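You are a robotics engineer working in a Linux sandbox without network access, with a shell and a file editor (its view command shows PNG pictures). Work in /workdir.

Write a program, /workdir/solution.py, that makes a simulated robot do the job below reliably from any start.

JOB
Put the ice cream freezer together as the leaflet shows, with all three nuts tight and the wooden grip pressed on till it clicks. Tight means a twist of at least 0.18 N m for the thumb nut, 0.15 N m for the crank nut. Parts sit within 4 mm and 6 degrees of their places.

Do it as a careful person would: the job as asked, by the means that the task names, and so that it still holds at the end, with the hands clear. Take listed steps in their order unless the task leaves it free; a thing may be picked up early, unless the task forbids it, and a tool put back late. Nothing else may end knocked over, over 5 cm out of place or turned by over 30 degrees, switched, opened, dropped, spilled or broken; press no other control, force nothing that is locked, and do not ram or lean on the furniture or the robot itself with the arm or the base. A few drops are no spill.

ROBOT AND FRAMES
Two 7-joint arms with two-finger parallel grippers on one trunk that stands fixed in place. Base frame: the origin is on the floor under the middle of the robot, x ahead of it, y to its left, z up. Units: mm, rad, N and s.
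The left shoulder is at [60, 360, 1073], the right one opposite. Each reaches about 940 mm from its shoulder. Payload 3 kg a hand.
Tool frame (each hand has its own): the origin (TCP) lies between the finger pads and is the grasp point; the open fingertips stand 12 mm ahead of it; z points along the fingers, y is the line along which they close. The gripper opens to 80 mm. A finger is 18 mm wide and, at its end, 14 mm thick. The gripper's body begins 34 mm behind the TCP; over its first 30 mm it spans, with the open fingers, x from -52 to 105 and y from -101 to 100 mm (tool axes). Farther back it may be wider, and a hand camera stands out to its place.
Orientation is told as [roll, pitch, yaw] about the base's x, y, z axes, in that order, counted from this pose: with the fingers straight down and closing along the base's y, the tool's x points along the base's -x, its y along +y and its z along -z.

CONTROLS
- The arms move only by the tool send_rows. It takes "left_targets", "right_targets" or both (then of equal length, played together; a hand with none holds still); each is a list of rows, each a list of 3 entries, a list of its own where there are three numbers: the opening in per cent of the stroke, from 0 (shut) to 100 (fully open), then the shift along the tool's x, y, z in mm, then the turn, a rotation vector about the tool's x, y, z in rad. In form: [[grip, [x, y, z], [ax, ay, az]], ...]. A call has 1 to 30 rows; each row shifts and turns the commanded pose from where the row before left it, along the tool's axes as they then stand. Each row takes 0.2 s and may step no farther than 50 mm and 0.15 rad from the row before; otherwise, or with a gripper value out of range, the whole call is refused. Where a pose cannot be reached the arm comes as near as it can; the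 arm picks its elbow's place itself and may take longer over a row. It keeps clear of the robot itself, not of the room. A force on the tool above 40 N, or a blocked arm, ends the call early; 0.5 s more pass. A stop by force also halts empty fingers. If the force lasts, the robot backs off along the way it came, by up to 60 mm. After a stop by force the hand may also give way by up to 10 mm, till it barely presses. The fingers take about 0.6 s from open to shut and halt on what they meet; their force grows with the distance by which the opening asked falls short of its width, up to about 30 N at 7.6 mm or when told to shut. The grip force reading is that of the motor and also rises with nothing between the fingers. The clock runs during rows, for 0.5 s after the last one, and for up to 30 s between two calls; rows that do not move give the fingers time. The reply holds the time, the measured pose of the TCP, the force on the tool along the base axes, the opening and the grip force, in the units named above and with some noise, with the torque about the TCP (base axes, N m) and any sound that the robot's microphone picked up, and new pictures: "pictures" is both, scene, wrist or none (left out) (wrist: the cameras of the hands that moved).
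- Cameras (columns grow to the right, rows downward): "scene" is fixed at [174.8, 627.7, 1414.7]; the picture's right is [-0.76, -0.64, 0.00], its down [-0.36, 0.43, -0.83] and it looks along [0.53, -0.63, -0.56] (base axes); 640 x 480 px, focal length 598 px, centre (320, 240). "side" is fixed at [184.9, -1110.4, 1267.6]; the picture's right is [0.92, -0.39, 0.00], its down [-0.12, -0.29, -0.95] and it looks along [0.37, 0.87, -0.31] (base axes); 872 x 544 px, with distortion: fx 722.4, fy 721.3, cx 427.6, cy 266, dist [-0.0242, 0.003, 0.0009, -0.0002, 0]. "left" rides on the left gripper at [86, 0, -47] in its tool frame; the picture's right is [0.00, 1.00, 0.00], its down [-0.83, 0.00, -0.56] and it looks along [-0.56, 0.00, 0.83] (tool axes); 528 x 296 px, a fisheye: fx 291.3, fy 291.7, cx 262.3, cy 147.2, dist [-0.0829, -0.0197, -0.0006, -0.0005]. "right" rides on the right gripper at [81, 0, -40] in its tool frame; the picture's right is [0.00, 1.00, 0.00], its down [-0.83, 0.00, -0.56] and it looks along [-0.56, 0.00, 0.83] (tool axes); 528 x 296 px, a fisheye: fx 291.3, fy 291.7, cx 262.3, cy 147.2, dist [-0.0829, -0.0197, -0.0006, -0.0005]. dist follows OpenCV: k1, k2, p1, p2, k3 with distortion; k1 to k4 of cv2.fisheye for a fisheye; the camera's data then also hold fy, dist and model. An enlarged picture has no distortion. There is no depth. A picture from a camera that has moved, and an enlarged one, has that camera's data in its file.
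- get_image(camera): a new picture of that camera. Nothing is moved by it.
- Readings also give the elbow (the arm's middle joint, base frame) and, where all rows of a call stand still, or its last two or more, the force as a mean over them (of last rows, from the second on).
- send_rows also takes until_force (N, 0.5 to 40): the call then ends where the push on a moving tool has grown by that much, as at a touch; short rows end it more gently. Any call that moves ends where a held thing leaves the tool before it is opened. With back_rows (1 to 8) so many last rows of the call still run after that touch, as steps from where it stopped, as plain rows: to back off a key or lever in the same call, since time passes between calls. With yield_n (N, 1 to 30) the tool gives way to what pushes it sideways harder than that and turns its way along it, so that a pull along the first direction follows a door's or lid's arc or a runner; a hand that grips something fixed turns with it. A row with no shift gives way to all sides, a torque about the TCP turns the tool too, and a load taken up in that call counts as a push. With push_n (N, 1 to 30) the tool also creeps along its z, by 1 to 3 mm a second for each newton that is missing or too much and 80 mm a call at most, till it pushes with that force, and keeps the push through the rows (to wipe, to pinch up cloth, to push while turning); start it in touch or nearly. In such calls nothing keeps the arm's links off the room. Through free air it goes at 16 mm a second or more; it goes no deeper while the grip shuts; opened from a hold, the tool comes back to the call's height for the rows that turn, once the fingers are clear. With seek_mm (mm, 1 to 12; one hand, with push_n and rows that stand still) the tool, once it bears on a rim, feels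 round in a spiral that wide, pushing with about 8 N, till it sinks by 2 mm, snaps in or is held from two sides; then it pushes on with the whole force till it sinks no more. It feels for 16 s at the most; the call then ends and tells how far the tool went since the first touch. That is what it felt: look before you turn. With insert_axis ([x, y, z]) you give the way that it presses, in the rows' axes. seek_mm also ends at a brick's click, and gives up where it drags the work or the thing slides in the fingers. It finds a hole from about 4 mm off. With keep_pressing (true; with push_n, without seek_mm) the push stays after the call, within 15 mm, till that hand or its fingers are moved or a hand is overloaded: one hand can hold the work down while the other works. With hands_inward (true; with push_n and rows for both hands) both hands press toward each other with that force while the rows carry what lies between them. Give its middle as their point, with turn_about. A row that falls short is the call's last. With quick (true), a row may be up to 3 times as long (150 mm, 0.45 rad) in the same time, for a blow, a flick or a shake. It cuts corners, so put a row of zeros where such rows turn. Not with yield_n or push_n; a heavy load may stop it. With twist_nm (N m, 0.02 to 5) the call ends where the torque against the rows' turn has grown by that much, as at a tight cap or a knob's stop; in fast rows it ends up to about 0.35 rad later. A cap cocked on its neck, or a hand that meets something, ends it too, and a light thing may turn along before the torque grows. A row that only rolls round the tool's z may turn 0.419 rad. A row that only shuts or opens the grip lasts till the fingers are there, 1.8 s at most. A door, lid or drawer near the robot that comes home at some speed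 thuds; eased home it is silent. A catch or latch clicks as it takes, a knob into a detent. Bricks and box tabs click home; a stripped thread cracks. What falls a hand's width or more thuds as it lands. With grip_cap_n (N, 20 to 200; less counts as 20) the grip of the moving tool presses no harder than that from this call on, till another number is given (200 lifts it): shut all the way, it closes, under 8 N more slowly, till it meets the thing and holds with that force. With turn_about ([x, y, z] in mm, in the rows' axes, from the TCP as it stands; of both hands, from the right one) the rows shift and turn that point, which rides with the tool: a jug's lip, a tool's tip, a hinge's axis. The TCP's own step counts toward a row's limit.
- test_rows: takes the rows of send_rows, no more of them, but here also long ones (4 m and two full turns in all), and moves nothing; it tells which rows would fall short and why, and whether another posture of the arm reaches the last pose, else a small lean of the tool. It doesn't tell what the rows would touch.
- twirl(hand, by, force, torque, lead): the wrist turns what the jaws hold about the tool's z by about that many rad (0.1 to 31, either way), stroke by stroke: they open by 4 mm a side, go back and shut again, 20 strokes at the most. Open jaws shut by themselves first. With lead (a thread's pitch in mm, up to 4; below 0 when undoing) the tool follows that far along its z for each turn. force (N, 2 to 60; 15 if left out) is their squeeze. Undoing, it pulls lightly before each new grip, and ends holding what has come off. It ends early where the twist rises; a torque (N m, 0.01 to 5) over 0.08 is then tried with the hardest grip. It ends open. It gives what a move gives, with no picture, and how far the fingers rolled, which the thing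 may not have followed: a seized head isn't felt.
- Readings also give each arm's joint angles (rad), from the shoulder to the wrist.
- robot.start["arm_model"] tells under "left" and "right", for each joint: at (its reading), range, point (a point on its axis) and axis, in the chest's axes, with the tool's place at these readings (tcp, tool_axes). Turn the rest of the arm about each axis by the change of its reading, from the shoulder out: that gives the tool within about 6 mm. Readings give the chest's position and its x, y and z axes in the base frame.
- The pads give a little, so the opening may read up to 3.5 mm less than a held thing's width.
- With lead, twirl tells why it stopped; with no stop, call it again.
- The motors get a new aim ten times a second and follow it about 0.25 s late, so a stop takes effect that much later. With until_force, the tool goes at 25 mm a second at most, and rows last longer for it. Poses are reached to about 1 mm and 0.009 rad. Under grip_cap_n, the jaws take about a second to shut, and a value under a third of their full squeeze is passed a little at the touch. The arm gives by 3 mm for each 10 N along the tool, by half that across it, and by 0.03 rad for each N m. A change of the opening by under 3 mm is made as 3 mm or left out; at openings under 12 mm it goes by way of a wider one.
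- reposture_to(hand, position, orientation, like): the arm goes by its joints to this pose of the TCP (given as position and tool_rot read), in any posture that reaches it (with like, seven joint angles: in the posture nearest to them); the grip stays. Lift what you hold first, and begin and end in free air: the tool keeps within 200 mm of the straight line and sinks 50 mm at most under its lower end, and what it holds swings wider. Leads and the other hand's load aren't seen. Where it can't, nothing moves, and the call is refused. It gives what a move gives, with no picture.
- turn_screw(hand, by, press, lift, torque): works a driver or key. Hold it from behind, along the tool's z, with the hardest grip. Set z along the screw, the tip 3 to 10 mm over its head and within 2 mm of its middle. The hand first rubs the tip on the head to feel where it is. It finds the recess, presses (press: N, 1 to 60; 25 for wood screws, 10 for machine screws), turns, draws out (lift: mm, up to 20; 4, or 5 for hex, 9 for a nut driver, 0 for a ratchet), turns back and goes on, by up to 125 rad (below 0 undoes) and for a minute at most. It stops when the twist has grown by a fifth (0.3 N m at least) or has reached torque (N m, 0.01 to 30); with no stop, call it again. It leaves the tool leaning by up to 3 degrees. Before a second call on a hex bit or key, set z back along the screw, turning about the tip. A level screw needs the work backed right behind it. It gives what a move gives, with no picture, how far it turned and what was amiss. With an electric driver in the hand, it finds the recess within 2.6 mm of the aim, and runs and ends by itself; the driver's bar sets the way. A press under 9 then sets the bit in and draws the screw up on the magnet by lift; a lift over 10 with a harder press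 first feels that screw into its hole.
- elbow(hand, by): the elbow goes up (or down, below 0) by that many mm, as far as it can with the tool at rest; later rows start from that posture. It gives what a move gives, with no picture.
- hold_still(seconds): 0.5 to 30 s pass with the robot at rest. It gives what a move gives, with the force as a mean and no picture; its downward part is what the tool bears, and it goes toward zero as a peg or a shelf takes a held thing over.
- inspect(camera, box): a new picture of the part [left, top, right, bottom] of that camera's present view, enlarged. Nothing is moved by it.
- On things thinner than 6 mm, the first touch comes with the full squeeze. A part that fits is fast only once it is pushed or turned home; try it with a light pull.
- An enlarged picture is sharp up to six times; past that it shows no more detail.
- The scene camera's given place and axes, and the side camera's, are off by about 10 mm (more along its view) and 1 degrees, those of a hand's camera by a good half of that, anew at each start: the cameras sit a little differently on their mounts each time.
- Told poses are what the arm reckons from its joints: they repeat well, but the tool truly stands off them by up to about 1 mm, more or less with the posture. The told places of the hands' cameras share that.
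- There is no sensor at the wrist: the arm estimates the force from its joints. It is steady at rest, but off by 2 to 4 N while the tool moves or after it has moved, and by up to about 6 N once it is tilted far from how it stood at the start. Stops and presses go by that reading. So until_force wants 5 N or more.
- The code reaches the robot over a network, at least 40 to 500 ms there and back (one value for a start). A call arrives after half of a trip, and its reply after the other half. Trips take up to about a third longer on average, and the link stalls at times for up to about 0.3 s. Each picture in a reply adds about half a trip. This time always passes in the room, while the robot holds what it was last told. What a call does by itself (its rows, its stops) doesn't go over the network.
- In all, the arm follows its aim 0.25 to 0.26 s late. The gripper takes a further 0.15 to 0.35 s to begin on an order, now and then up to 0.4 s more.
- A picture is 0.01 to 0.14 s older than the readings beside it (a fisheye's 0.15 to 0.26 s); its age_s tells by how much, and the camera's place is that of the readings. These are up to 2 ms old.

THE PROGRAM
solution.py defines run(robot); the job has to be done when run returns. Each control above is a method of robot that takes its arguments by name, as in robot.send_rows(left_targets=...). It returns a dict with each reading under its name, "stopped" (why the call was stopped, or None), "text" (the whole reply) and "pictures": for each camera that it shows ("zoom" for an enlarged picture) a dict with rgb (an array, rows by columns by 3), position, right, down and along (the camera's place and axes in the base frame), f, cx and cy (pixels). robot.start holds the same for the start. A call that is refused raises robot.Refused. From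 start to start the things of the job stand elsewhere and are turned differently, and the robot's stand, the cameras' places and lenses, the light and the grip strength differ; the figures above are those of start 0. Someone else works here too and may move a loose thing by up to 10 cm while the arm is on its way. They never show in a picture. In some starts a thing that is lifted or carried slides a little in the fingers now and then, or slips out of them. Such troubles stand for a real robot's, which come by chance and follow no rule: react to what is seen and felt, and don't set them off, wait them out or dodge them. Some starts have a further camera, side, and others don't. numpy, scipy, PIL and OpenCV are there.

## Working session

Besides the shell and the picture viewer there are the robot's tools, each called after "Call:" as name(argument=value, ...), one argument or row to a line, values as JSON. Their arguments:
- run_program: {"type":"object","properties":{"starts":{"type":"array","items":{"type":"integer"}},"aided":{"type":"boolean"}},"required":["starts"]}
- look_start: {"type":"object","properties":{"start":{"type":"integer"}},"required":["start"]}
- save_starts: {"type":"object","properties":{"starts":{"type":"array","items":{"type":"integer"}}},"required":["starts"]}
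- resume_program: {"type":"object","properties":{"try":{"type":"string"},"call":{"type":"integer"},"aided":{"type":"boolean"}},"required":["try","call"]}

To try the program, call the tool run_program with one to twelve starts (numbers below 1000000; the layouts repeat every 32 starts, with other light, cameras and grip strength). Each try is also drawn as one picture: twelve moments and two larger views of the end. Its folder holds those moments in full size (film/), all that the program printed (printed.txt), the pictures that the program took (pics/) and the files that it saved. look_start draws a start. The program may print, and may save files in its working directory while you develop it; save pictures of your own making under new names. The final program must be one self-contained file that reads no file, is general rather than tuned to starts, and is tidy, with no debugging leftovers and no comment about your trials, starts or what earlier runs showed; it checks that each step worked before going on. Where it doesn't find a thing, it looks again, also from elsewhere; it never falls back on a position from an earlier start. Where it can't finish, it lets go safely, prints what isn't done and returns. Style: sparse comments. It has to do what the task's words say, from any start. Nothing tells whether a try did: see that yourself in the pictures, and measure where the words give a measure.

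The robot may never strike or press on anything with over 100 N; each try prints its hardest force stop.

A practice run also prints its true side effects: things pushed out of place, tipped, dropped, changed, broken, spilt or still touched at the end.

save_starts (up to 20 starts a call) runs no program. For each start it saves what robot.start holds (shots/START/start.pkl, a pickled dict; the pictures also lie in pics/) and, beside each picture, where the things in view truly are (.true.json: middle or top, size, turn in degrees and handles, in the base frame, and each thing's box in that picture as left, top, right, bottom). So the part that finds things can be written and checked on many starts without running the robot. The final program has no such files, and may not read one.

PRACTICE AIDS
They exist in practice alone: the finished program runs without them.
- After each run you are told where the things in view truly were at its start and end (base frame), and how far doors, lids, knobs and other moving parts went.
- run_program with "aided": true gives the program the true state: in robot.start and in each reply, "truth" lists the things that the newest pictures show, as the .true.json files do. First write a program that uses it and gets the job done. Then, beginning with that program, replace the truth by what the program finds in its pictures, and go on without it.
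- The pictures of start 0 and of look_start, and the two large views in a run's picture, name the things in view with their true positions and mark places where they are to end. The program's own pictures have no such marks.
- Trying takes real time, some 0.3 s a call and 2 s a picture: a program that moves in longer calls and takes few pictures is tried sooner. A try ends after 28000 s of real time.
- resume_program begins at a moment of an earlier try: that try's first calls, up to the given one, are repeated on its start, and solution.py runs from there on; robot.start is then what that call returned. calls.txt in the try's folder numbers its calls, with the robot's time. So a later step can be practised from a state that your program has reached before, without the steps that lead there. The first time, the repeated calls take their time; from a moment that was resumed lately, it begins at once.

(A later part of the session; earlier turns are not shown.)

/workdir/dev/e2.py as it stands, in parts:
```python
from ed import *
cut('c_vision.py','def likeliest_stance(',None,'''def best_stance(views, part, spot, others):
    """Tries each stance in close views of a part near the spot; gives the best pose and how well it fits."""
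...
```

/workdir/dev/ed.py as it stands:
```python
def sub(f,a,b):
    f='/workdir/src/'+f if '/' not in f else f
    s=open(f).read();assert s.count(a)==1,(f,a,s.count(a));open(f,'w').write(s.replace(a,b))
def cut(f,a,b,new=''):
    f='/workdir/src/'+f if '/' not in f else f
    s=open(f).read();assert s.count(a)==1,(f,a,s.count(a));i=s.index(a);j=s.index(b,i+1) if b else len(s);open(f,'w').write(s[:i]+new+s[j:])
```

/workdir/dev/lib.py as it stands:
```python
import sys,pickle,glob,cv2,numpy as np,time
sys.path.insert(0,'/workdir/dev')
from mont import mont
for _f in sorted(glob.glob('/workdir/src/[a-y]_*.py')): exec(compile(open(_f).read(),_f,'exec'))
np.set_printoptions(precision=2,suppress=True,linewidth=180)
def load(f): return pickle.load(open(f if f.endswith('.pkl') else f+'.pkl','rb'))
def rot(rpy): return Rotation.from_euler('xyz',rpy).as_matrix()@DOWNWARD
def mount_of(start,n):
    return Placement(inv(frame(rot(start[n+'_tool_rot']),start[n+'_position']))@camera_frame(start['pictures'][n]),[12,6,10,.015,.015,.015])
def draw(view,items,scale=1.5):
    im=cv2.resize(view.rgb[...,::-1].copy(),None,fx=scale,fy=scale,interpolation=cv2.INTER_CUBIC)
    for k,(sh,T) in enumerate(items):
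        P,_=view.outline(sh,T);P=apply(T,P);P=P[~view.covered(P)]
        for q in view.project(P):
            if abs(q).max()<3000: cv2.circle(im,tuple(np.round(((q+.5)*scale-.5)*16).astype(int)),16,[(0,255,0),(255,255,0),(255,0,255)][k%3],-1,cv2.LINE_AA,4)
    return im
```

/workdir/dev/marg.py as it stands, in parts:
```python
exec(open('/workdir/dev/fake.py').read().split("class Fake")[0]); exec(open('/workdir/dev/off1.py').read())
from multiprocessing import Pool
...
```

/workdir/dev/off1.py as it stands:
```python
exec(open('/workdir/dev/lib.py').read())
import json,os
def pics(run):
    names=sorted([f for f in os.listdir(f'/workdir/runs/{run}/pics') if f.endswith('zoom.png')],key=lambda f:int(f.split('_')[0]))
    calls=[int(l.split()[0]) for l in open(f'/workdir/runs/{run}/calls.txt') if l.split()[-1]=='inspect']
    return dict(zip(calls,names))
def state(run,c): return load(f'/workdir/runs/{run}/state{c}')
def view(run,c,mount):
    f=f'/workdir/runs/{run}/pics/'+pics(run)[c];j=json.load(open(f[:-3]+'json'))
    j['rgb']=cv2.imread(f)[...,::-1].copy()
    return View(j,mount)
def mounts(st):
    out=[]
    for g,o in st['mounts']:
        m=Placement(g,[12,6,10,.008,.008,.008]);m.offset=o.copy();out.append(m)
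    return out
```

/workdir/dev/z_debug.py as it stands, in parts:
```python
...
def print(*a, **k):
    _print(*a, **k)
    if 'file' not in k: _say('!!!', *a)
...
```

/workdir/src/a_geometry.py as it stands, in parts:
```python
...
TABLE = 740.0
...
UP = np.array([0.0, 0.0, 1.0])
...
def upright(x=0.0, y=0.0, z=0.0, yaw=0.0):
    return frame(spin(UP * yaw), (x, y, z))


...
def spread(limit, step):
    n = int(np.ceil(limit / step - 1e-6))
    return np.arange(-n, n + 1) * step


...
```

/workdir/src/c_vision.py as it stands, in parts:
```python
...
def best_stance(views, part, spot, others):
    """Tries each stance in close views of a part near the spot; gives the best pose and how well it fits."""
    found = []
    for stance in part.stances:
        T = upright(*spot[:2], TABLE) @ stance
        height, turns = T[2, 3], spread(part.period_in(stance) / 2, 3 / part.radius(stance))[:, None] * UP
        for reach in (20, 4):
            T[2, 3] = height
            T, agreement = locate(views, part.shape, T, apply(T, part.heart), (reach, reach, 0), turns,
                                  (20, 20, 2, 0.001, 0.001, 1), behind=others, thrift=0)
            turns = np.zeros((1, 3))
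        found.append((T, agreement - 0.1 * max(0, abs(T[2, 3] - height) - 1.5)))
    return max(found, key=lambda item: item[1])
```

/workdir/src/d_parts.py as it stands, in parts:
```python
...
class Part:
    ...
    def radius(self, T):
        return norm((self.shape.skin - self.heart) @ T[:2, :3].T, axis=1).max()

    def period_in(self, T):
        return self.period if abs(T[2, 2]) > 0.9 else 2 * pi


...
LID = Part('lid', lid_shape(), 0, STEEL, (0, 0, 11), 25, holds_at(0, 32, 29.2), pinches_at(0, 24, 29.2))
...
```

Call:
run_program(
  starts=[118,121,122,125,126,127,102,103,105,108,112,116],
)

```text
start 118: the program ran to its end; ended at 3019 s after 1304 calls; force stops 0; side effects: none; picture: runs/046_start118/film.png
truly, at the start (base frame, mm): freezer tub middle [767.0, 28.0, 820.0], turned -78.0 degrees; cream can middle [818.0, 244.0, 799.0], turned -84.0 degrees; dasher middle [690.0, 229.0, 831.0], turned -75.0 degrees; can lid middle [634.0, 356.0, 754.0], turned -126.0 degrees; bridge middle [836.0, -232.0, 761.0], turned -114.0 degrees; crank arm middle [707.0, -227.0, 759.0], turned -54.0 degrees; thumb nut middle [578.0, -95.0, 748.0], turned 6.0 degrees; thumb nut middle [623.0, -232.0, 748.0], turned 22.0 degrees; crank nut middle [607.0, -323.0, 748.0], turned -17.0 degrees; wooden grip middle [741.0, -371.0, 762.0], turned 17.0 degrees
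truly, at the end (base frame, mm): freezer tub middle [681.0, 37.0, 820.0], turned -62.0 degrees; cream can middle [681.0, 38.0, 819.0], turned -42.0 degrees; dasher middle [681.0, 38.0, 854.0], turned -129.0 degrees; can lid middle [681.0, 38.0, 884.0], turned -143.0 degrees; bridge middle [681.0, 37.0, 896.0], turned -62.0 degrees; crank arm middle [660.0, 4.0, 937.0], turned -121.0 degrees; thumb nut middle [633.0, 127.0, 890.0], turned 118.0 degrees; thumb nut middle [728.0, -53.0, 890.0], turned 73.0 degrees; crank nut middle [681.0, 38.0, 938.0], turned 110.0 degrees; wooden grip middle [639.0, -30.0, 952.0], turned 60.0 degrees
While mounting the can: the can slipped out of the fingers.
While mounting the can: the can is not where it was expected.
While mounting the dasher: the dasher slipped out of the fingers.
While mounting the thumb nut: the thumb nut slipped out of the fingers.
While mounting the thumb nut: the thumb nut is not where it was expected.
While mounting the thumb nut: the thumb nut is not where it was expected.
While mounting the thumb nut: the thumb nut is not where it was expected.
While mounting the thumb nut: the thumb nut is not where it was expected.
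While mounting the thumb nut: the thumb nut slipped out of the fingers.
While mounting the thumb nut: the thumb nut slipped out of the fingers.
While mounting the crank arm: the crank arm slipped out of the fingers.

start 121: the program ran to its end; ended at 1706 s after 812 calls; force stops 0; side effects: none; picture: runs/046_start121/film.png
truly, at the start (base frame, mm): freezer tub middle [820.0, 35.0, 820.0], turned -93.0 degrees; cream can middle [833.0, 251.0, 799.0], turned -99.0 degrees; dasher middle [676.0, 216.0, 831.0], turned -105.0 degrees; can lid middle [814.0, 376.0, 754.0], turned -102.0 degrees; bridge middle [828.0, -236.0, 761.0], turned -98.0 degrees; crank arm middle [681.0, -242.0, 759.0], turned -89.0 degrees; thumb nut middle [683.0, -115.0, 748.0], turned -31.0 degrees; thumb nut middle [759.0, -190.0, 748.0], turned 16.0 degrees; crank nut middle [586.0, -279.0, 748.0], turned 20.0 degrees; wooden grip middle [734.0, -386.0, 762.0], turned -29.0 degrees
truly, at the end (base frame, mm): freezer tub middle [659.0, 30.0, 820.0], turned -75.0 degrees; cream can middle [660.0, 30.0, 819.0], turned -70.0 degrees; dasher middle [661.0, 31.0, 854.0], turned -143.0 degrees; can lid middle [660.0, 30.0, 884.0], turned -133.0 degrees; bridge middle [660.0, 30.0, 896.0], turned -75.0 degrees; crank arm middle [632.0, 3.0, 937.0], turned -137.0 degrees; thumb nut middle [633.0, 129.0, 890.0], turned 15.0 degrees; thumb nut middle [685.0, -69.0, 890.0], turned -27.0 degrees; crank nut middle [660.0, 30.0, 938.0], turned -137.0 degrees; wooden grip middle [602.0, -25.0, 952.0], turned 0.0 degrees
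While drawing the tub within reach: the thumb nut slipped out of the fingers.
While mounting the dasher: the dasher slipped out of the fingers.

start 122: the program ran to its end; ended at 1709 s after 742 calls; force stops 0; side effects: none; picture: runs/046_start122/film.png
truly, at the start (base frame, mm): freezer tub middle [784.0, 29.0, 820.0], turned -89.0 degrees; cream can middle [906.0, 235.0, 799.0], turned -88.0 degrees; dasher middle [734.0, 222.0, 831.0], turned -58.0 degrees; can lid middle [735.0, 356.0, 754.0], turned -116.0 degrees; bridge middle [882.0, -296.0, 761.0], turned -83.0 degrees; crank arm middle [727.0, -231.0, 759.0], turned -93.0 degrees; thumb nut middle [592.0, -58.0, 748.0], turned -15.0 degrees; thumb nut middle [632.0, -157.0, 748.0], turned 3.0 degrees; crank nut middle [631.0, -270.0, 748.0], turned -14.0 degrees; wooden grip middle [789.0, -268.0, 762.0], turned -3.0 degrees
truly, at the end (base frame, mm): freezer tub middle [681.0, 28.0, 820.0], turned -72.0 degrees; cream can middle [682.0, 29.0, 819.0], turned -25.0 degrees; dasher middle [683.0, 29.0, 854.0], turned -47.0 degrees; can lid middle [682.0, 29.0, 884.0], turned -113.0 degrees; bridge middle [682.0, 28.0, 896.0], turned 108.0 degrees; crank arm middle [657.0, -1.0, 937.0], turned -131.0 degrees; thumb nut middle [650.0, 125.0, 890.0], turned -24.0 degrees; thumb nut middle [712.0, -69.0, 890.0], turned -29.0 degrees; crank nut middle [682.0, 28.0, 938.0], turned -131.0 degrees; wooden grip middle [630.0, -32.0, 952.0], turned 29.0 degrees
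While mounting the crank nut: the crank nut is not where it was expected.

start 125: the program ran to its end; ended at 1580 s after 760 calls; force stops 0; side effects: none; picture: runs/046_start125/film.png
truly, at the start (base frame, mm): freezer tub middle [831.0, 17.0, 820.0], turned -92.0 degrees; cream can middle [853.0, 279.0, 799.0], turned -89.0 degrees; dasher middle [633.0, 217.0, 831.0], turned -110.0 degrees; can lid middle [698.0, 358.0, 754.0], turned -106.0 degrees; bridge middle [844.0, -284.0, 761.0], turned -109.0 degrees; crank arm middle [704.0, -194.0, 759.0], turned -82.0 degrees; thumb nut middle [591.0, -41.0, 748.0], turned -3.0 degrees; thumb nut middle [610.0, -142.0, 748.0], turned -25.0 degrees; crank nut middle [609.0, -193.0, 748.0], turned -11.0 degrees; wooden grip middle [740.0, -361.0, 762.0], turned -7.0 degrees
truly, at the end (base frame, mm): freezer tub middle [680.0, 30.0, 820.0], turned -75.0 degrees; cream can middle [681.0, 30.0, 819.0], turned -75.0 degrees; dasher middle [682.0, 31.0, 854.0], turned -142.0 degrees; can lid middle [681.0, 30.0, 884.0], turned -121.0 degrees; bridge middle [681.0, 30.0, 896.0], turned -75.0 degrees; crank arm middle [653.0, 3.0, 937.0], turned -136.0 degrees; thumb nut middle [706.0, -69.0, 890.0], turned 61.0 degrees; thumb nut middle [654.0, 128.0, 890.0], turned -74.0 degrees; crank nut middle [681.0, 30.0, 938.0], turned 179.0 degrees; wooden grip middle [624.0, -25.0, 952.0], turned 23.0 degrees
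While mounting the bridge: the bridge is not where it was expected.

start 126: the program ran to its end; ended at 1875 s after 765 calls; force stops 1, the hardest at 40 N; side effects: none; picture: runs/046_start126/film.png
truly, at the start (base frame, mm): freezer tub middle [737.0, 16.0, 820.0], turned -100.0 degrees; cream can middle [883.0, 269.0, 799.0], turned -77.0 degrees; dasher middle [678.0, 270.0, 831.0], turned -84.0 degrees; can lid middle [806.0, 417.0, 754.0], turned -91.0 degrees; bridge middle [836.0, -304.0, 761.0], turned -76.0 degrees; crank arm middle [692.0, -200.0, 759.0], turned -85.0 degrees; thumb nut middle [611.0, -177.0, 748.0], turned 12.0 degrees; thumb nut middle [604.0, -124.0, 748.0], turned -9.0 degrees; crank nut middle [667.0, -326.0, 748.0], turned -21.0 degrees; wooden grip middle [753.0, -376.0, 762.0], turned -8.0 degrees
truly, at the end (base frame, mm): freezer tub middle [660.0, 40.0, 820.0], turned -82.0 degrees; cream can middle [660.0, 40.0, 819.0], turned -68.0 degrees; dasher middle [661.0, 40.0, 854.0], turned -148.0 degrees; can lid middle [661.0, 40.0, 884.0], turned -113.0 degrees; bridge middle [659.0, 39.0, 896.0], turned -82.0 degrees; crank arm middle [629.0, 15.0, 937.0], turned -142.0 degrees; thumb nut middle [674.0, -61.0, 890.0], turned 19.0 degrees; thumb nut middle [645.0, 141.0, 890.0], turned -75.0 degrees; crank nut middle [660.0, 39.0, 939.0], turned -142.0 degrees; wooden grip middle [597.0, -11.0, 951.0], turned 14.0 degrees
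While mounting the thumb nut: the thumb nut is not where it was expected.

start 127: the program ran to its end; ended at 1525 s after 714 calls; force stops 0; side effects: none; picture: runs/046_start127/film.png
truly, at the start (base frame, mm): freezer tub middle [766.0, 25.0, 820.0], turned -84.0 degrees; cream can middle [848.0, 234.0, 799.0], turned -86.0 degrees; dasher middle [677.0, 227.0, 831.0], turned -64.0 degrees; can lid middle [779.0, 349.0, 754.0], turned -84.0 degrees; bridge middle [823.0, -267.0, 761.0], turned -72.0 degrees; crank arm middle [714.0, -230.0, 759.0], turned -83.0 degrees; thumb nut middle [609.0, -73.0, 748.0], turned -30.0 degrees; thumb nut middle [601.0, -208.0, 748.0], turned 2.0 degrees; crank nut middle [601.0, -298.0, 748.0], turned 31.0 degrees; wooden grip middle [704.0, -323.0, 762.0], turned 6.0 degrees
truly, at the end (base frame, mm): freezer tub middle [688.0, 29.0, 820.0], turned -62.0 degrees; cream can middle [688.0, 30.0, 819.0], turned -21.0 degrees; dasher middle [689.0, 30.0, 854.0], turned -36.0 degrees; can lid middle [688.0, 30.0, 884.0], turned -100.0 degrees; bridge middle [688.0, 29.0, 896.0], turned -62.0 degrees; crank arm middle [669.0, -5.0, 937.0], turned -120.0 degrees; thumb nut middle [640.0, 119.0, 890.0], turned -59.0 degrees; thumb nut middle [736.0, -61.0, 890.0], turned -14.0 degrees; crank nut middle [689.0, 29.0, 938.0], turned -120.0 degrees; wooden grip middle [649.0, -41.0, 952.0], turned 34.0 degrees
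While mounting the can: the can is not where it was expected.

start 102: the program ran to its end; ended at 1519 s after 678 calls; force stops 0; side effects: none; picture: runs/046_start102/film.png
truly, at the start (base frame, mm): freezer tub middle [803.0, 5.0, 820.0], turned -83.0 degrees; cream can middle [802.0, 240.0, 799.0], turned -98.0 degrees; dasher middle [648.0, 167.0, 831.0], turned -91.0 degrees; can lid middle [721.0, 396.0, 754.0], turned -67.0 degrees; bridge middle [839.0, -300.0, 761.0], turned -90.0 degrees; crank arm middle [686.0, -244.0, 759.0], turned -75.0 degrees; thumb nut middle [587.0, -72.0, 748.0], turned 14.0 degrees; thumb nut middle [602.0, -201.0, 748.0], turned 26.0 degrees; crank nut middle [623.0, -332.0, 748.0], turned 27.0 degrees; wooden grip middle [763.0, -390.0, 762.0], turned 12.0 degrees
truly, at the end (base frame, mm): freezer tub middle [680.0, -19.0, 820.0], turned -82.0 degrees; cream can middle [681.0, -17.0, 819.0], turned -120.0 degrees; dasher middle [682.0, -18.0, 854.0], turned -60.0 degrees; can lid middle [681.0, -18.0, 884.0], turned -58.0 degrees; bridge middle [681.0, -19.0, 896.0], turned -82.0 degrees; crank arm middle [649.0, -41.0, 937.0], turned -144.0 degrees; thumb nut middle [666.0, 83.0, 890.0], turned -82.0 degrees; thumb nut middle [694.0, -120.0, 890.0], turned 13.0 degrees; crank nut middle [681.0, -18.0, 938.0], turned -144.0 degrees; wooden grip middle [616.0, -65.0, 952.0], turned 33.0 degrees

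start 103: the program ran to its end; ended at 1526 s after 710 calls; force stops 0; side effects: none; picture: runs/046_start103/film.png
truly, at the start (base frame, mm): freezer tub middle [787.0, -1.0, 820.0], turned -88.0 degrees; cream can middle [825.0, 201.0, 799.0], turned -92.0 degrees; dasher middle [678.0, 262.0, 831.0], turned -88.0 degrees; can lid middle [790.0, 360.0, 754.0], turned -105.0 degrees; bridge middle [846.0, -260.0, 761.0], turned -97.0 degrees; crank arm middle [724.0, -248.0, 759.0], turned -106.0 degrees; thumb nut middle [718.0, -160.0, 748.0], turned -13.0 degrees; thumb nut middle [616.0, -181.0, 748.0], turned -27.0 degrees; crank nut middle [652.0, -314.0, 748.0], turned -8.0 degrees; wooden grip middle [657.0, -364.0, 762.0], turned 6.0 degrees
truly, at the end (base frame, mm): freezer tub middle [658.0, 18.0, 820.0], turned -80.0 degrees; cream can middle [659.0, 18.0, 819.0], turned -100.0 degrees; dasher middle [660.0, 18.0, 854.0], turned -147.0 degrees; can lid middle [659.0, 18.0, 884.0], turned -140.0 degrees; bridge middle [658.0, 18.0, 896.0], turned -81.0 degrees; crank arm middle [628.0, -7.0, 937.0], turned -141.0 degrees; thumb nut middle [675.0, -83.0, 890.0], turned -33.0 degrees; thumb nut middle [641.0, 118.0, 890.0], turned -123.0 degrees; crank nut middle [659.0, 18.0, 939.0], turned -51.0 degrees; wooden grip middle [596.0, -32.0, 952.0], turned 29.0 degrees
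While mounting the thumb nut: the thumb nut is not where it was expected.

start 105: the program ran to its end; ended at 1279 s after 551 calls; force stops 0; side effects: none; picture: runs/046_start105/film.png
truly, at the start (base frame, mm): freezer tub middle [779.0, 18.0, 820.0], turned -95.0 degrees; cream can middle [879.0, 221.0, 799.0], turned -108.0 degrees; dasher middle [671.0, 233.0, 831.0], turned -93.0 degrees; can lid middle [824.0, 398.0, 754.0], turned -66.0 degrees; bridge middle [811.0, -283.0, 761.0], turned -79.0 degrees; crank arm middle [735.0, -201.0, 759.0], turned -95.0 degrees; thumb nut middle [635.0, -65.0, 748.0], turned -2.0 degrees; thumb nut middle [660.0, -151.0, 748.0], turned -11.0 degrees; crank nut middle [606.0, -217.0, 748.0], turned 23.0 degrees; wooden grip middle [690.0, -312.0, 762.0], turned -2.0 degrees
truly, at the end (base frame, mm): freezer tub middle [661.0, 40.0, 820.0], turned -78.0 degrees; cream can middle [660.0, 39.0, 819.0], turned -99.0 degrees; dasher middle [660.0, 39.0, 854.0], turned -138.0 degrees; can lid middle [826.0, 402.0, 754.0], turned -53.0 degrees; bridge middle [811.0, -283.0, 761.0], turned -79.0 degrees; crank arm middle [735.0, -201.0, 759.0], turned -95.0 degrees; thumb nut middle [654.0, -175.0, 748.0], turned 26.0 degrees; thumb nut middle [626.0, -150.0, 748.0], turned 20.0 degrees; crank nut middle [606.0, -217.0, 748.0], turned 23.0 degrees; wooden grip middle [690.0, -312.0, 762.0], turned -2.0 degrees
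While drawing the tub within reach: the thumb nut slipped out of the fingers.
While mounting the dasher: the dasher slipped out of the fingers.
While mounting the lid: the lid slipped out of the fingers.
While mounting the lid: the lid is not where it was expected.
While mounting the lid: the lid is not where it was expected.
While mounting the lid: the lid is not where it was expected.
While mounting the lid: the lid is not where it was expected.
While mounting the lid: the lid is not where it was expected.
While mounting the lid: the lid is not where it was expected.
While mounting the lid: the lid is not where it was expected.
Not done: mounting the lid, mounting the bridge, mounting the thumb nut, tightening the thumb nut, mounting the thumb nut, tightening the thumb nut, mounting the crank arm, mounting the crank nut, tightening the crank nut, mounting the wooden grip, pressing the wooden grip on, setting the crank as shown

start 108: the program ran to its end; ended at 1434 s after 693 calls; force stops 0; side effects: none; picture: runs/046_start108/film.png
truly, at the start (base frame, mm): freezer tub middle [824.0, 10.0, 820.0], turned -101.0 degrees; cream can middle [829.0, 202.0, 799.0], turned -98.0 degrees; dasher middle [637.0, 181.0, 831.0], turned -88.0 degrees; can lid middle [834.0, 336.0, 754.0], turned -99.0 degrees; bridge middle [826.0, -255.0, 761.0], turned -85.0 degrees; crank arm middle [755.0, -200.0, 759.0], turned -76.0 degrees; thumb nut middle [617.0, -101.0, 748.0], turned 20.0 degrees; thumb nut middle [639.0, -229.0, 748.0], turned -13.0 degrees; crank nut middle [591.0, -267.0, 748.0], turned 0.0 degrees; wooden grip middle [735.0, -312.0, 762.0], turned 7.0 degrees
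truly, at the end (base frame, mm): freezer tub middle [693.0, -2.0, 820.0], turned -84.0 degrees; cream can middle [694.0, -1.0, 819.0], turned -94.0 degrees; dasher middle [695.0, -1.0, 854.0], turned -62.0 degrees; can lid middle [694.0, -1.0, 884.0], turned -122.0 degrees; bridge middle [693.0, -2.0, 896.0], turned -84.0 degrees; crank arm middle [662.0, -25.0, 937.0], turned -145.0 degrees; thumb nut middle [682.0, 99.0, 890.0], turned 7.0 degrees; thumb nut middle [704.0, -104.0, 890.0], turned 11.0 degrees; crank nut middle [694.0, -2.0, 938.0], turned 170.0 degrees; wooden grip middle [628.0, -48.0, 952.0], turned 25.0 degrees

start 112: the program ran to its end; ended at 1502 s after 717 calls; force stops 1, the hardest at 40 N; side effects: none; picture: runs/046_start112/film.png
truly, at the start (base frame, mm): freezer tub middle [816.0, 3.0, 820.0], turned -93.0 degrees; cream can middle [858.0, 278.0, 799.0], turned -62.0 degrees; dasher middle [652.0, 148.0, 831.0], turned -78.0 degrees; can lid middle [715.0, 389.0, 754.0], turned -73.0 degrees; bridge middle [817.0, -264.0, 761.0], turned -74.0 degrees; crank arm middle [691.0, -247.0, 759.0], turned -100.0 degrees; thumb nut middle [653.0, -42.0, 748.0], turned -8.0 degrees; thumb nut middle [592.0, -164.0, 748.0], turned 30.0 degrees; crank nut middle [620.0, -319.0, 748.0], turned 20.0 degrees; wooden grip middle [720.0, -341.0, 762.0], turned 21.0 degrees
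truly, at the end (base frame, mm): freezer tub middle [689.0, -2.0, 820.0], turned -76.0 degrees; cream can middle [689.0, 0.0, 819.0], turned -69.0 degrees; dasher middle [690.0, -1.0, 854.0], turned -54.0 degrees; can lid middle [690.0, -1.0, 884.0], turned -74.0 degrees; bridge middle [689.0, -2.0, 896.0], turned -76.0 degrees; crank arm middle [660.0, -28.0, 937.0], turned -138.0 degrees; thumb nut middle [713.0, -101.0, 890.0], turned -76.0 degrees; thumb nut middle [664.0, 97.0, 890.0], turned -31.0 degrees; crank nut middle [689.0, -2.0, 938.0], turned -138.0 degrees; wooden grip middle [630.0, -55.0, 952.0], turned 48.0 degrees
While mounting the can: the can is not where it was expected.

start 116: the program ran to its end; ended at 1792 s after 843 calls; force stops 0; side effects: none; picture: runs/046_start116/film.png
truly, at the start (base frame, mm): freezer tub middle [773.0, 28.0, 820.0], turned -93.0 degrees; cream can middle [930.0, 228.0, 799.0], turned -85.0 degrees; dasher middle [770.0, 290.0, 831.0], turned -65.0 degrees; can lid middle [630.0, 386.0, 754.0], turned -62.0 degrees; bridge middle [893.0, -242.0, 761.0], turned -122.0 degrees; crank arm middle [731.0, -179.0, 759.0], turned -64.0 degrees; thumb nut middle [626.0, -114.0, 748.0], turned -21.0 degrees; thumb nut middle [623.0, -199.0, 748.0], turned -18.0 degrees; crank nut middle [622.0, -273.0, 748.0], turned -37.0 degrees; wooden grip middle [830.0, -384.0, 762.0], turned -13.0 degrees
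truly, at the end (base frame, mm): freezer tub middle [663.0, 48.0, 820.0], turned -76.0 degrees; cream can middle [664.0, 48.0, 819.0], turned -26.0 degrees; dasher middle [664.0, 48.0, 854.0], turned -54.0 degrees; can lid middle [664.0, 48.0, 884.0], turned -94.0 degrees; bridge middle [663.0, 48.0, 896.0], turned -76.0 degrees; crank arm middle [635.0, 21.0, 937.0], turned -138.0 degrees; thumb nut middle [639.0, 147.0, 890.0], turned -75.0 degrees; thumb nut middle [687.0, -51.0, 890.0], turned -29.0 degrees; crank nut middle [664.0, 48.0, 938.0], turned 87.0 degrees; wooden grip middle [605.0, -6.0, 952.0], turned 13.0 degrees
While mounting the bridge: the bridge slipped out of the fingers.
While mounting the crank nut: the crank nut slipped out of the fingers.
```

```bash
cd /workdir; cut -c1-200 runs/046_start105/log.txt | sed -n '/mounting the lid/,$p' | head -90
```

```text
491 c214 ===== mounting the lid 06:55:25 222
500 c217 take left lid [823.8 395.9 740.1 y-0.1 l0.0] tool [823.8 395.9 772.1 y-45.1 l0.0]
517 c220   fit31 lid agree 0.90 shift [0.34 1.06 0.28] turn [-0.01 -0.03 -0.  ]
519 c223   fit32 lid agree 0.91 shift [ 0.04  0.01 -0.04] turn [-0.03 -0.05 -0.  ]
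525 c228   feel free [824.5 396.5 773.0 y-45.0 l0.3] off [ 0.32 -0.45  0.66] F [0.4 0.5 0.6] o 45.6
529 c233   held 29.3 [ 0.6 -2.2 -1.6] [0.5 -0.6 0.2 y0.2 l0.3]
531 c234    STOP stopped in row 6 (left hand): the held thing left the tool; the commanded pose is now the measured one
531 c234 !!! While mounting the lid: the lid slipped out of the fingers.
541 c241 search lid [825.4 399.9 740.0 y-0.0 l0.0] 0.91
541 c241   tub at [660.2 39.2 740.3 y-78.6 l0.1]
563 c250   fit33 lid agree 0.28 shift [-0.19  1.58  0.97] turn [-0.    0.   19.13]
563 c250   fit34 lid agree 0.33 shift [0.03 0.   0.99] turn [-0.    0.   -9.11]
563 c250 studied lid LOST
563 c250 search lid LOST 0.89
576 c254 search lid LOST 0.53
586 c258 search lid LOST 0.91
593 c262 search lid LOST 0.58
604 c266 search lid LOST 0.89
618 c270 search lid LOST 0.48
635 c277   fit35 lid agree 0.27 shift [ 6.89 -0.32  0.33] turn [ 7.9  2.3 -0. ]
635 c277 !!! While mounting the lid: the lid is not where it was expected.
646 c284 search lid [825.1 399.9 740.0 y-0.0 l0.0] 0.9
646 c284   tub at [660.1 39.2 740.4 y-78.5 l0.1]
667 c293   fit36 lid agree 0.42 shift [-0.19  1.52  0.99] turn [  0.    -0.   -42.64]
667 c293   fit37 lid agree 0.43 shift [-0.01 -0.01  1.  ] turn [ -0.    -0.   -36.95]
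667 c293 studied lid LOST
667 c293 search lid LOST 0.87
679 c297 search lid LOST 0.5
690 c301 search lid LOST 0.91
697 c305 search lid [941.0 82.9 740.0 y-0.0 l0.0] 0.65
714 c312   fit38 lid agree 0.40 shift [-0.75 -6.44 -0.68] turn [ 0.   -0.   11.72]
714 c312   fit39 lid agree 0.38 shift [ 1.08 -0.62 -0.37] turn [ 0.   -0.    0.48]
714 c312 studied lid LOST
714 c312 search lid LOST 0.65
722 c315 search lid LOST 0.92
735 c319 search lid LOST 0.51
753 c327   fit40 lid agree 0.35 shift [7.04 3.12 3.05] turn [-4.02 -1.46 -0.  ]
753 c327 !!! While mounting the lid: the lid is not where it was expected.
764 c334 search lid [825.3 400.0 740.0 y-0.3 l0.0] 0.9
764 c334   tub at [660.3 39.4 740.4 y-78.6 l0.1]
785 c343   fit41 lid agree 0.53 shift [0.05 1.37 0.78] turn [ -0.    -0.   -20.91]
785 c343   fit42 lid agree 0.56 shift [0.  0.  0.8] turn [  0.    -0.   -31.03]
785 c343 studied lid LOST
785 c343 search lid LOST 0.86
797 c347 search lid LOST 0.52
807 c351 search lid LOST 0.91
807 c351   elbow left [ 214.1  329.9 1359.1] [ 0.5  -0.62]
810 c352    TEXT ['left hand out of reach, approached as far as the arm can: row 1']
815 c356 search lid LOST 0.58
825 c360 search lid LOST 0.93
838 c364 search lid LOST 0.5
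855 c372   fit43 lid agree 0.35 shift [7.01 4.36 2.7 ] turn [ 2.39  0.58 -0.  ]
855 c372 !!! While mounting the lid: the lid is not where it was expected.
866 c379 search lid [825.3 399.9 740.0 y-0.3 l0.0] 0.93
866 c379   tub at [660.2 39.4 740.3 y-78.5 l0.1]
888 c388   fit44 lid agree 0.39 shift [0.26 1.28 0.8 ] turn [-0.   -0.   22.33]
888 c388   fit45 lid agree 0.43 shift [0.01 0.01 0.81] turn [-0.   -0.   12.25]
888 c388 studied lid LOST
888 c388 search lid LOST 0.86
888 c388   elbow left [ 359.   286.9 1183.1] [ 0.4  -0.65]
893 c389    TEXT ['left hand out of reach, approached as far as the arm can: row 1']
901 c393 search lid LOST 0.51
911 c397 search lid LOST 0.89
918 c401 search lid LOST 0.58
929 c405 search lid LOST 0.91
942 c409 search lid LOST 0.55
959 c416   fit46 lid agree 0.30 shift [-0.22 -6.04 -9.5 ] turn [ 5.58  2.52 -0.  ]
959 c416 !!! While mounting the lid: the lid is not where it was expected.
970 c423 search lid [825.0 399.5 740.0 y0.0 l0.0] 0.91
970 c423   tub at [660.0 39.1 740.3 y-78.5 l0.1]
992 c432   fit47 lid agree 0.37 shift [0.   1.64 1.  ] turn [  0.     0.   -19.14]
992 c432   fit48 lid agree 0.41 shift [-0.   -0.    1.01] turn [  0.    -0.   -37.52]
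992 c432 studied lid LOST
992 c432 search lid LOST 0.91
1004 c436 search lid LOST 0.51
1014 c440 search lid LOST 0.91
1021 c444 search lid LOST 0.49
1033 c448 search lid LOST 0.89
1046 c452 search lid LOST 0.56
1062 c459   fit49 lid agree 0.30 shift [ 7.11 -2.    2.61] turn [5.66 0.6  0.  ]
1062 c459 !!! While mounting the lid: the lid is not where it was expected.
1074 c466 search lid [825.1 400.0 740.0 y-0.2 l0.0] 0.92
1074 c466   tub at [660.0 39.4 740.3 y-78.5 l0.1]
1096 c475   fit50 lid agree 0.42 shift [-0.07  1.73  0.78] turn [ -0.    -0.   -36.81]
1096 c475   fit51 lid agree 0.42 shift [-0.    0.    0.77] turn [  0.    -0.   -41.24]
1096 c475 studied lid LOST
1096 c475 search lid LOST 0.89
1096 c475   elbow left [ 359.1  285.9 1180.8] [ 0.41 -0.65]
1101 c476    TEXT ['left hand out of reach, approached as far as the arm can: row 1']
1109 c480 search lid LOST 0.53
```

```bash
cd /workdir; for s in 126 112; do echo == $s; grep -B12 -A12 -E "STOP" runs/046_start$s/log.txt | cut -c1-220; done; grep -h -E "HEARD" runs/046*/log.txt | awk '{$1="";$2="";print}' | sort | uniq -c
```

```text
== 126
== 112
     11   HEARD snap
      2   HEARD thud
```

```bash
cd /workdir/runs/046_start105; python3 -c "
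import cv2,numpy as np
cv2.imwrite('/workdir/dev/m.jpg',np.vstack([cv2.imread('fit%03d.jpg'%k) for k in (32,34,42)]))"
```

```text
(no output)
```

View /workdir/dev/m.jpg

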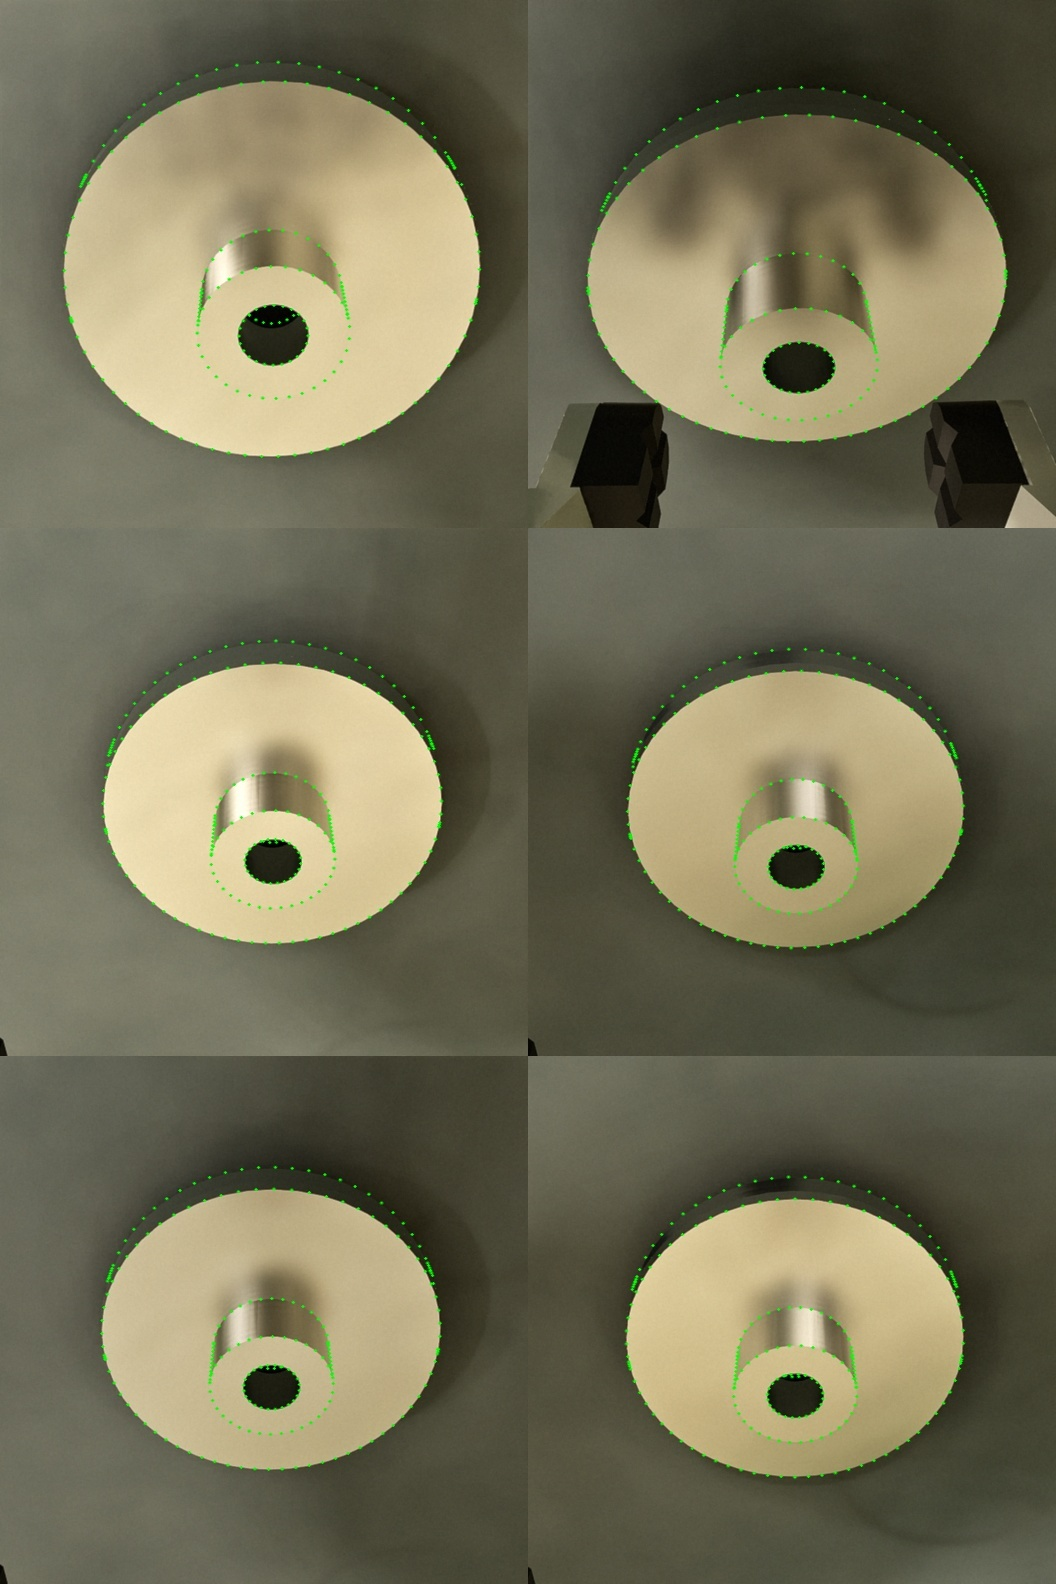

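```bash
cd /workdir/dev; cat > t1.py <<'E'
exec(open('/workdir/dev/off1.py').read())
run='046_start105'
M=mounts(state(run,'214.pkl')); P=pics(run); cs=sorted(P)
for c in (250,293,343,388,432,475):
    k=cs.index(c); vs=[view(run,x,M[0]) for x in cs[k-1:k+1]]
    T,a=best_stance(vs,LID,np.array([825,400,751.]),[]); print(c,T[:3,3],round(a,2))
E
python3 t1.py; python3 - <<'E'
from ed import *
sub('c_vision.py','''        T = upright(*spot[:2], TABLE) @ stance
        height, turns = T[2, 3], spread(part.period_in(stance) / 2, 3 / part.radius(stance))[:, None] * UP
''','''        T, period = upright(*spot[:2], TABLE) @ stance, part.period_in(stance)
        height, turns = T[2, 3], spread(period / 2, 3 / part.radius(stance))[:, None] * UP
''')
sub('c_vision.py','''(20, 20, 2, 0.001, 0.001, 1), behind''','''(20, 20, 2, 0.001, 0.001, min(period, 1)), behind''')
E
python3 t1.py; cd ..; grep -h -B8 "studied" runs/046*/log.txt | grep -E "agree|studied" | awk '{ if ($3=="studied") {print $0 " | " s; s=""} else {for(i=1;i<=NF;i++) if($i=="agree") s=s" "$(i+1)} }' | cut -c1-170
```

```text
250 [825.   401.7  740.99] 0.33
293 [825.13 401.82 741.  ] 0.43
343 [825.19 401.87 740.82] 0.77
388 [825.15 401.99 740.84] 0.43
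432 [825.05 401.82 740.99] 0.39
475 [825.07 402.06 740.77] 0.41
250 [825.09 401.7  740.9 ] 0.94
293 [825.21 401.84 740.93] 0.95
343 [825.27 401.88 740.73] 0.95
388 [825.21 402.   740.77] 0.94
432 [825.16 401.83 740.88] 0.94
475 [825.13 402.09 740.72] 0.96
530 c269 studied thumb nut [745.1 -150.5 740.8 y25.4 l0.0] |  0.95 0.96 0.60 0.60 0.12 0.32
209 c84 studied thumb nut [654.7 -174.8 756.3 y156.4 l180.0] |  0.67 0.71 0.50 0.66 0.74 0.87
413 c178 studied dasher [667.1 219.1 740.9 y-8.7 l0.1] |  0.76 0.76 0.29 0.30 0.30 0.33
563 c250 studied lid LOST |  0.28 0.33
667 c293 studied lid LOST |  0.27 0.42 0.43
714 c312 studied lid LOST |  0.40 0.38
785 c343 studied lid LOST |  0.35 0.53 0.56
888 c388 studied lid LOST |  0.35 0.39 0.43
992 c432 studied lid LOST |  0.30 0.37 0.41
1096 c475 studied lid LOST |  0.30 0.42 0.42
1199 c519 studied lid LOST |  0.35 0.43 0.40
302 c121 studied can [844.0 343.4 740.4 y10.9 l0.1] |  0.19 0.79 0.98 0.24 0.18
466 c238 studied bridge [827.9 -285.7 754.3 y-118.2 l90.0] |  0.41 0.46 0.67 0.68
549 c270 studied bridge [702.4 -390.2 754.4 y-118.0 l89.9] |  0.31 0.31 0.80 0.81
642 c303 studied bridge [721.1 -400.0 740.3 y62.1 l0.0] |  0.91 0.92 0.30 0.27
1366 c653 studied crank nut [624.7 -204.0 740.8 y14.5 l0.0] |  0.88 0.94 0.50 0.52 0.26 0.26
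255 c108 studied can LOST |  0.98 0.05 0.41 0.48
293 c114 studied can LOST |  0.24 0.33 0.43 0.44
416 c136 studied can LOST |  0.25 0.26 0.30 0.31
458 c143 studied can LOST |  0.33 0.37 0.37 0.37
503 c153 studied can LOST |  0.17 0.24 0.34 0.30
588 c178 studied can [736.8 286.2 740.8 y-19.1 l0.0] |  0.23 0.76 0.99 0.37 0.40
724 c247 studied dasher [691.2 230.5 741.0 y13.1 l0.0] |  0.84 0.84 0.34 0.33 0.27 0.28
980 c396 studied thumb nut LOST |  0.41 0.49 0.60 0.59 0.52 0.46
1092 c443 studied thumb nut LOST |  0.46 0.44 0.67 0.61 0.46 0.49
1207 c490 studied thumb nut [721.3 -278.5 753.0 y135.8 l90.0] |  0.51 0.52 0.59 0.65 0.51 0.54
1275 c523 studied thumb nut [712.9 -259.2 753.2 y-90.0 l90.0] |  0.46 0.39 0.58 0.63 0.60 0.54
1393 c578 studied thumb nut [715.7 -269.1 754.4 y-123.9 l90.0] |  0.51 0.47 0.93 0.93 0.47 0.59
1465 c609 studied thumb nut [695.3 -272.6 741.3 y-17.7 l0.0] |  0.97 0.97 0.61 0.65 0.31 0.31
1530 c642 studied thumb nut [641.5 -239.7 757.1 y-8.1 l180.0] |  0.76 0.71 0.68 0.67 0.91 0.84
1610 c673 studied thumb nut [644.8 -231.6 754.3 y-38.5 l90.0] |  0.48 0.65 0.95 0.96 0.41 0.41
1680 c706 studied thumb nut [652.9 -239.2 741.3 y-7.4 l0.0] |  0.95 0.97 0.66 0.64 0.34 0.32
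1989 c834 studied thumb nut [658.1 -121.2 757.5 y170.1 l180.0] |  0.87 0.62 0.60 0.60 0.81 0.90
2071 c866 studied thumb nut [644.6 -172.6 753.8 y-33.4 l90.0] |  0.61 0.58 0.97 0.97 0.62 0.53
2144 c898 studied thumb nut [652.3 -194.7 741.3 y-64.2 l0.0] |  0.99 0.99 0.70 0.67 0.34 0.35
2475 c1030 studied crank arm [508.1 -401.5 741.5 y6.7 l0.0] |  0.92 0.93 0.40 0.39 0.34 0.38
178 c67 studied thumb nut [649.5 -134.9 740.6 y65.9 l0.0] |  0.95 0.91 0.56 0.55 0.32 0.31
207 c77 studied crank nut [586.1 -278.7 740.2 y-41.6 l0.0] |  0.95 0.95 0.61 0.54 0.37 0.34
439 c188 studied dasher [674.6 211.5 740.9 y-15.4 l0.1] |  0.82 0.83 0.24 0.21 0.27 0.26
1264 c606 studied crank nut LOST |  0.19 0.25 0.23 0.24 0.16 0.18
1290 c613 studied crank nut LOST |  0.25 0.36 0.52 0.46 0.17 0.26
1321 c623 studied crank nut [586.2 -278.9 740.5 y-28.8 l0.0] |  0.93 0.97 0.57 0.52 0.00 0.21
1214 c537 studied crank nut LOST |  0.39 0.36 0.43 0.46 0.36 0.36
1239 c544 studied crank nut LOST |  0.21 0.19 0.24 0.20 0.26 0.30
1269 c553 studied crank nut [581.4 -340.0 740.4 y56.0 l0.0] |  0.93 0.91 0.57 0.66 0.22 0.29
472 c246 studied bridge [927.6 -244.0 740.5 y68.5 l0.0] |  0.09 0.86 0.87 0.37 0.38
595 c274 studied thumb nut [653.2 -89.1 740.0 y18.7 l0.0] |  0.93 0.96 0.47 0.46 0.44 0.42
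259 c102 studied can [893.2 202.7 740.1 y72.3 l0.0] |  0.55 0.63 0.27 0.36
803 c377 studied thumb nut [610.2 -136.6 740.1 y12.1 l0.0] |  0.92 0.92 0.50 0.59 0.29 0.26
```

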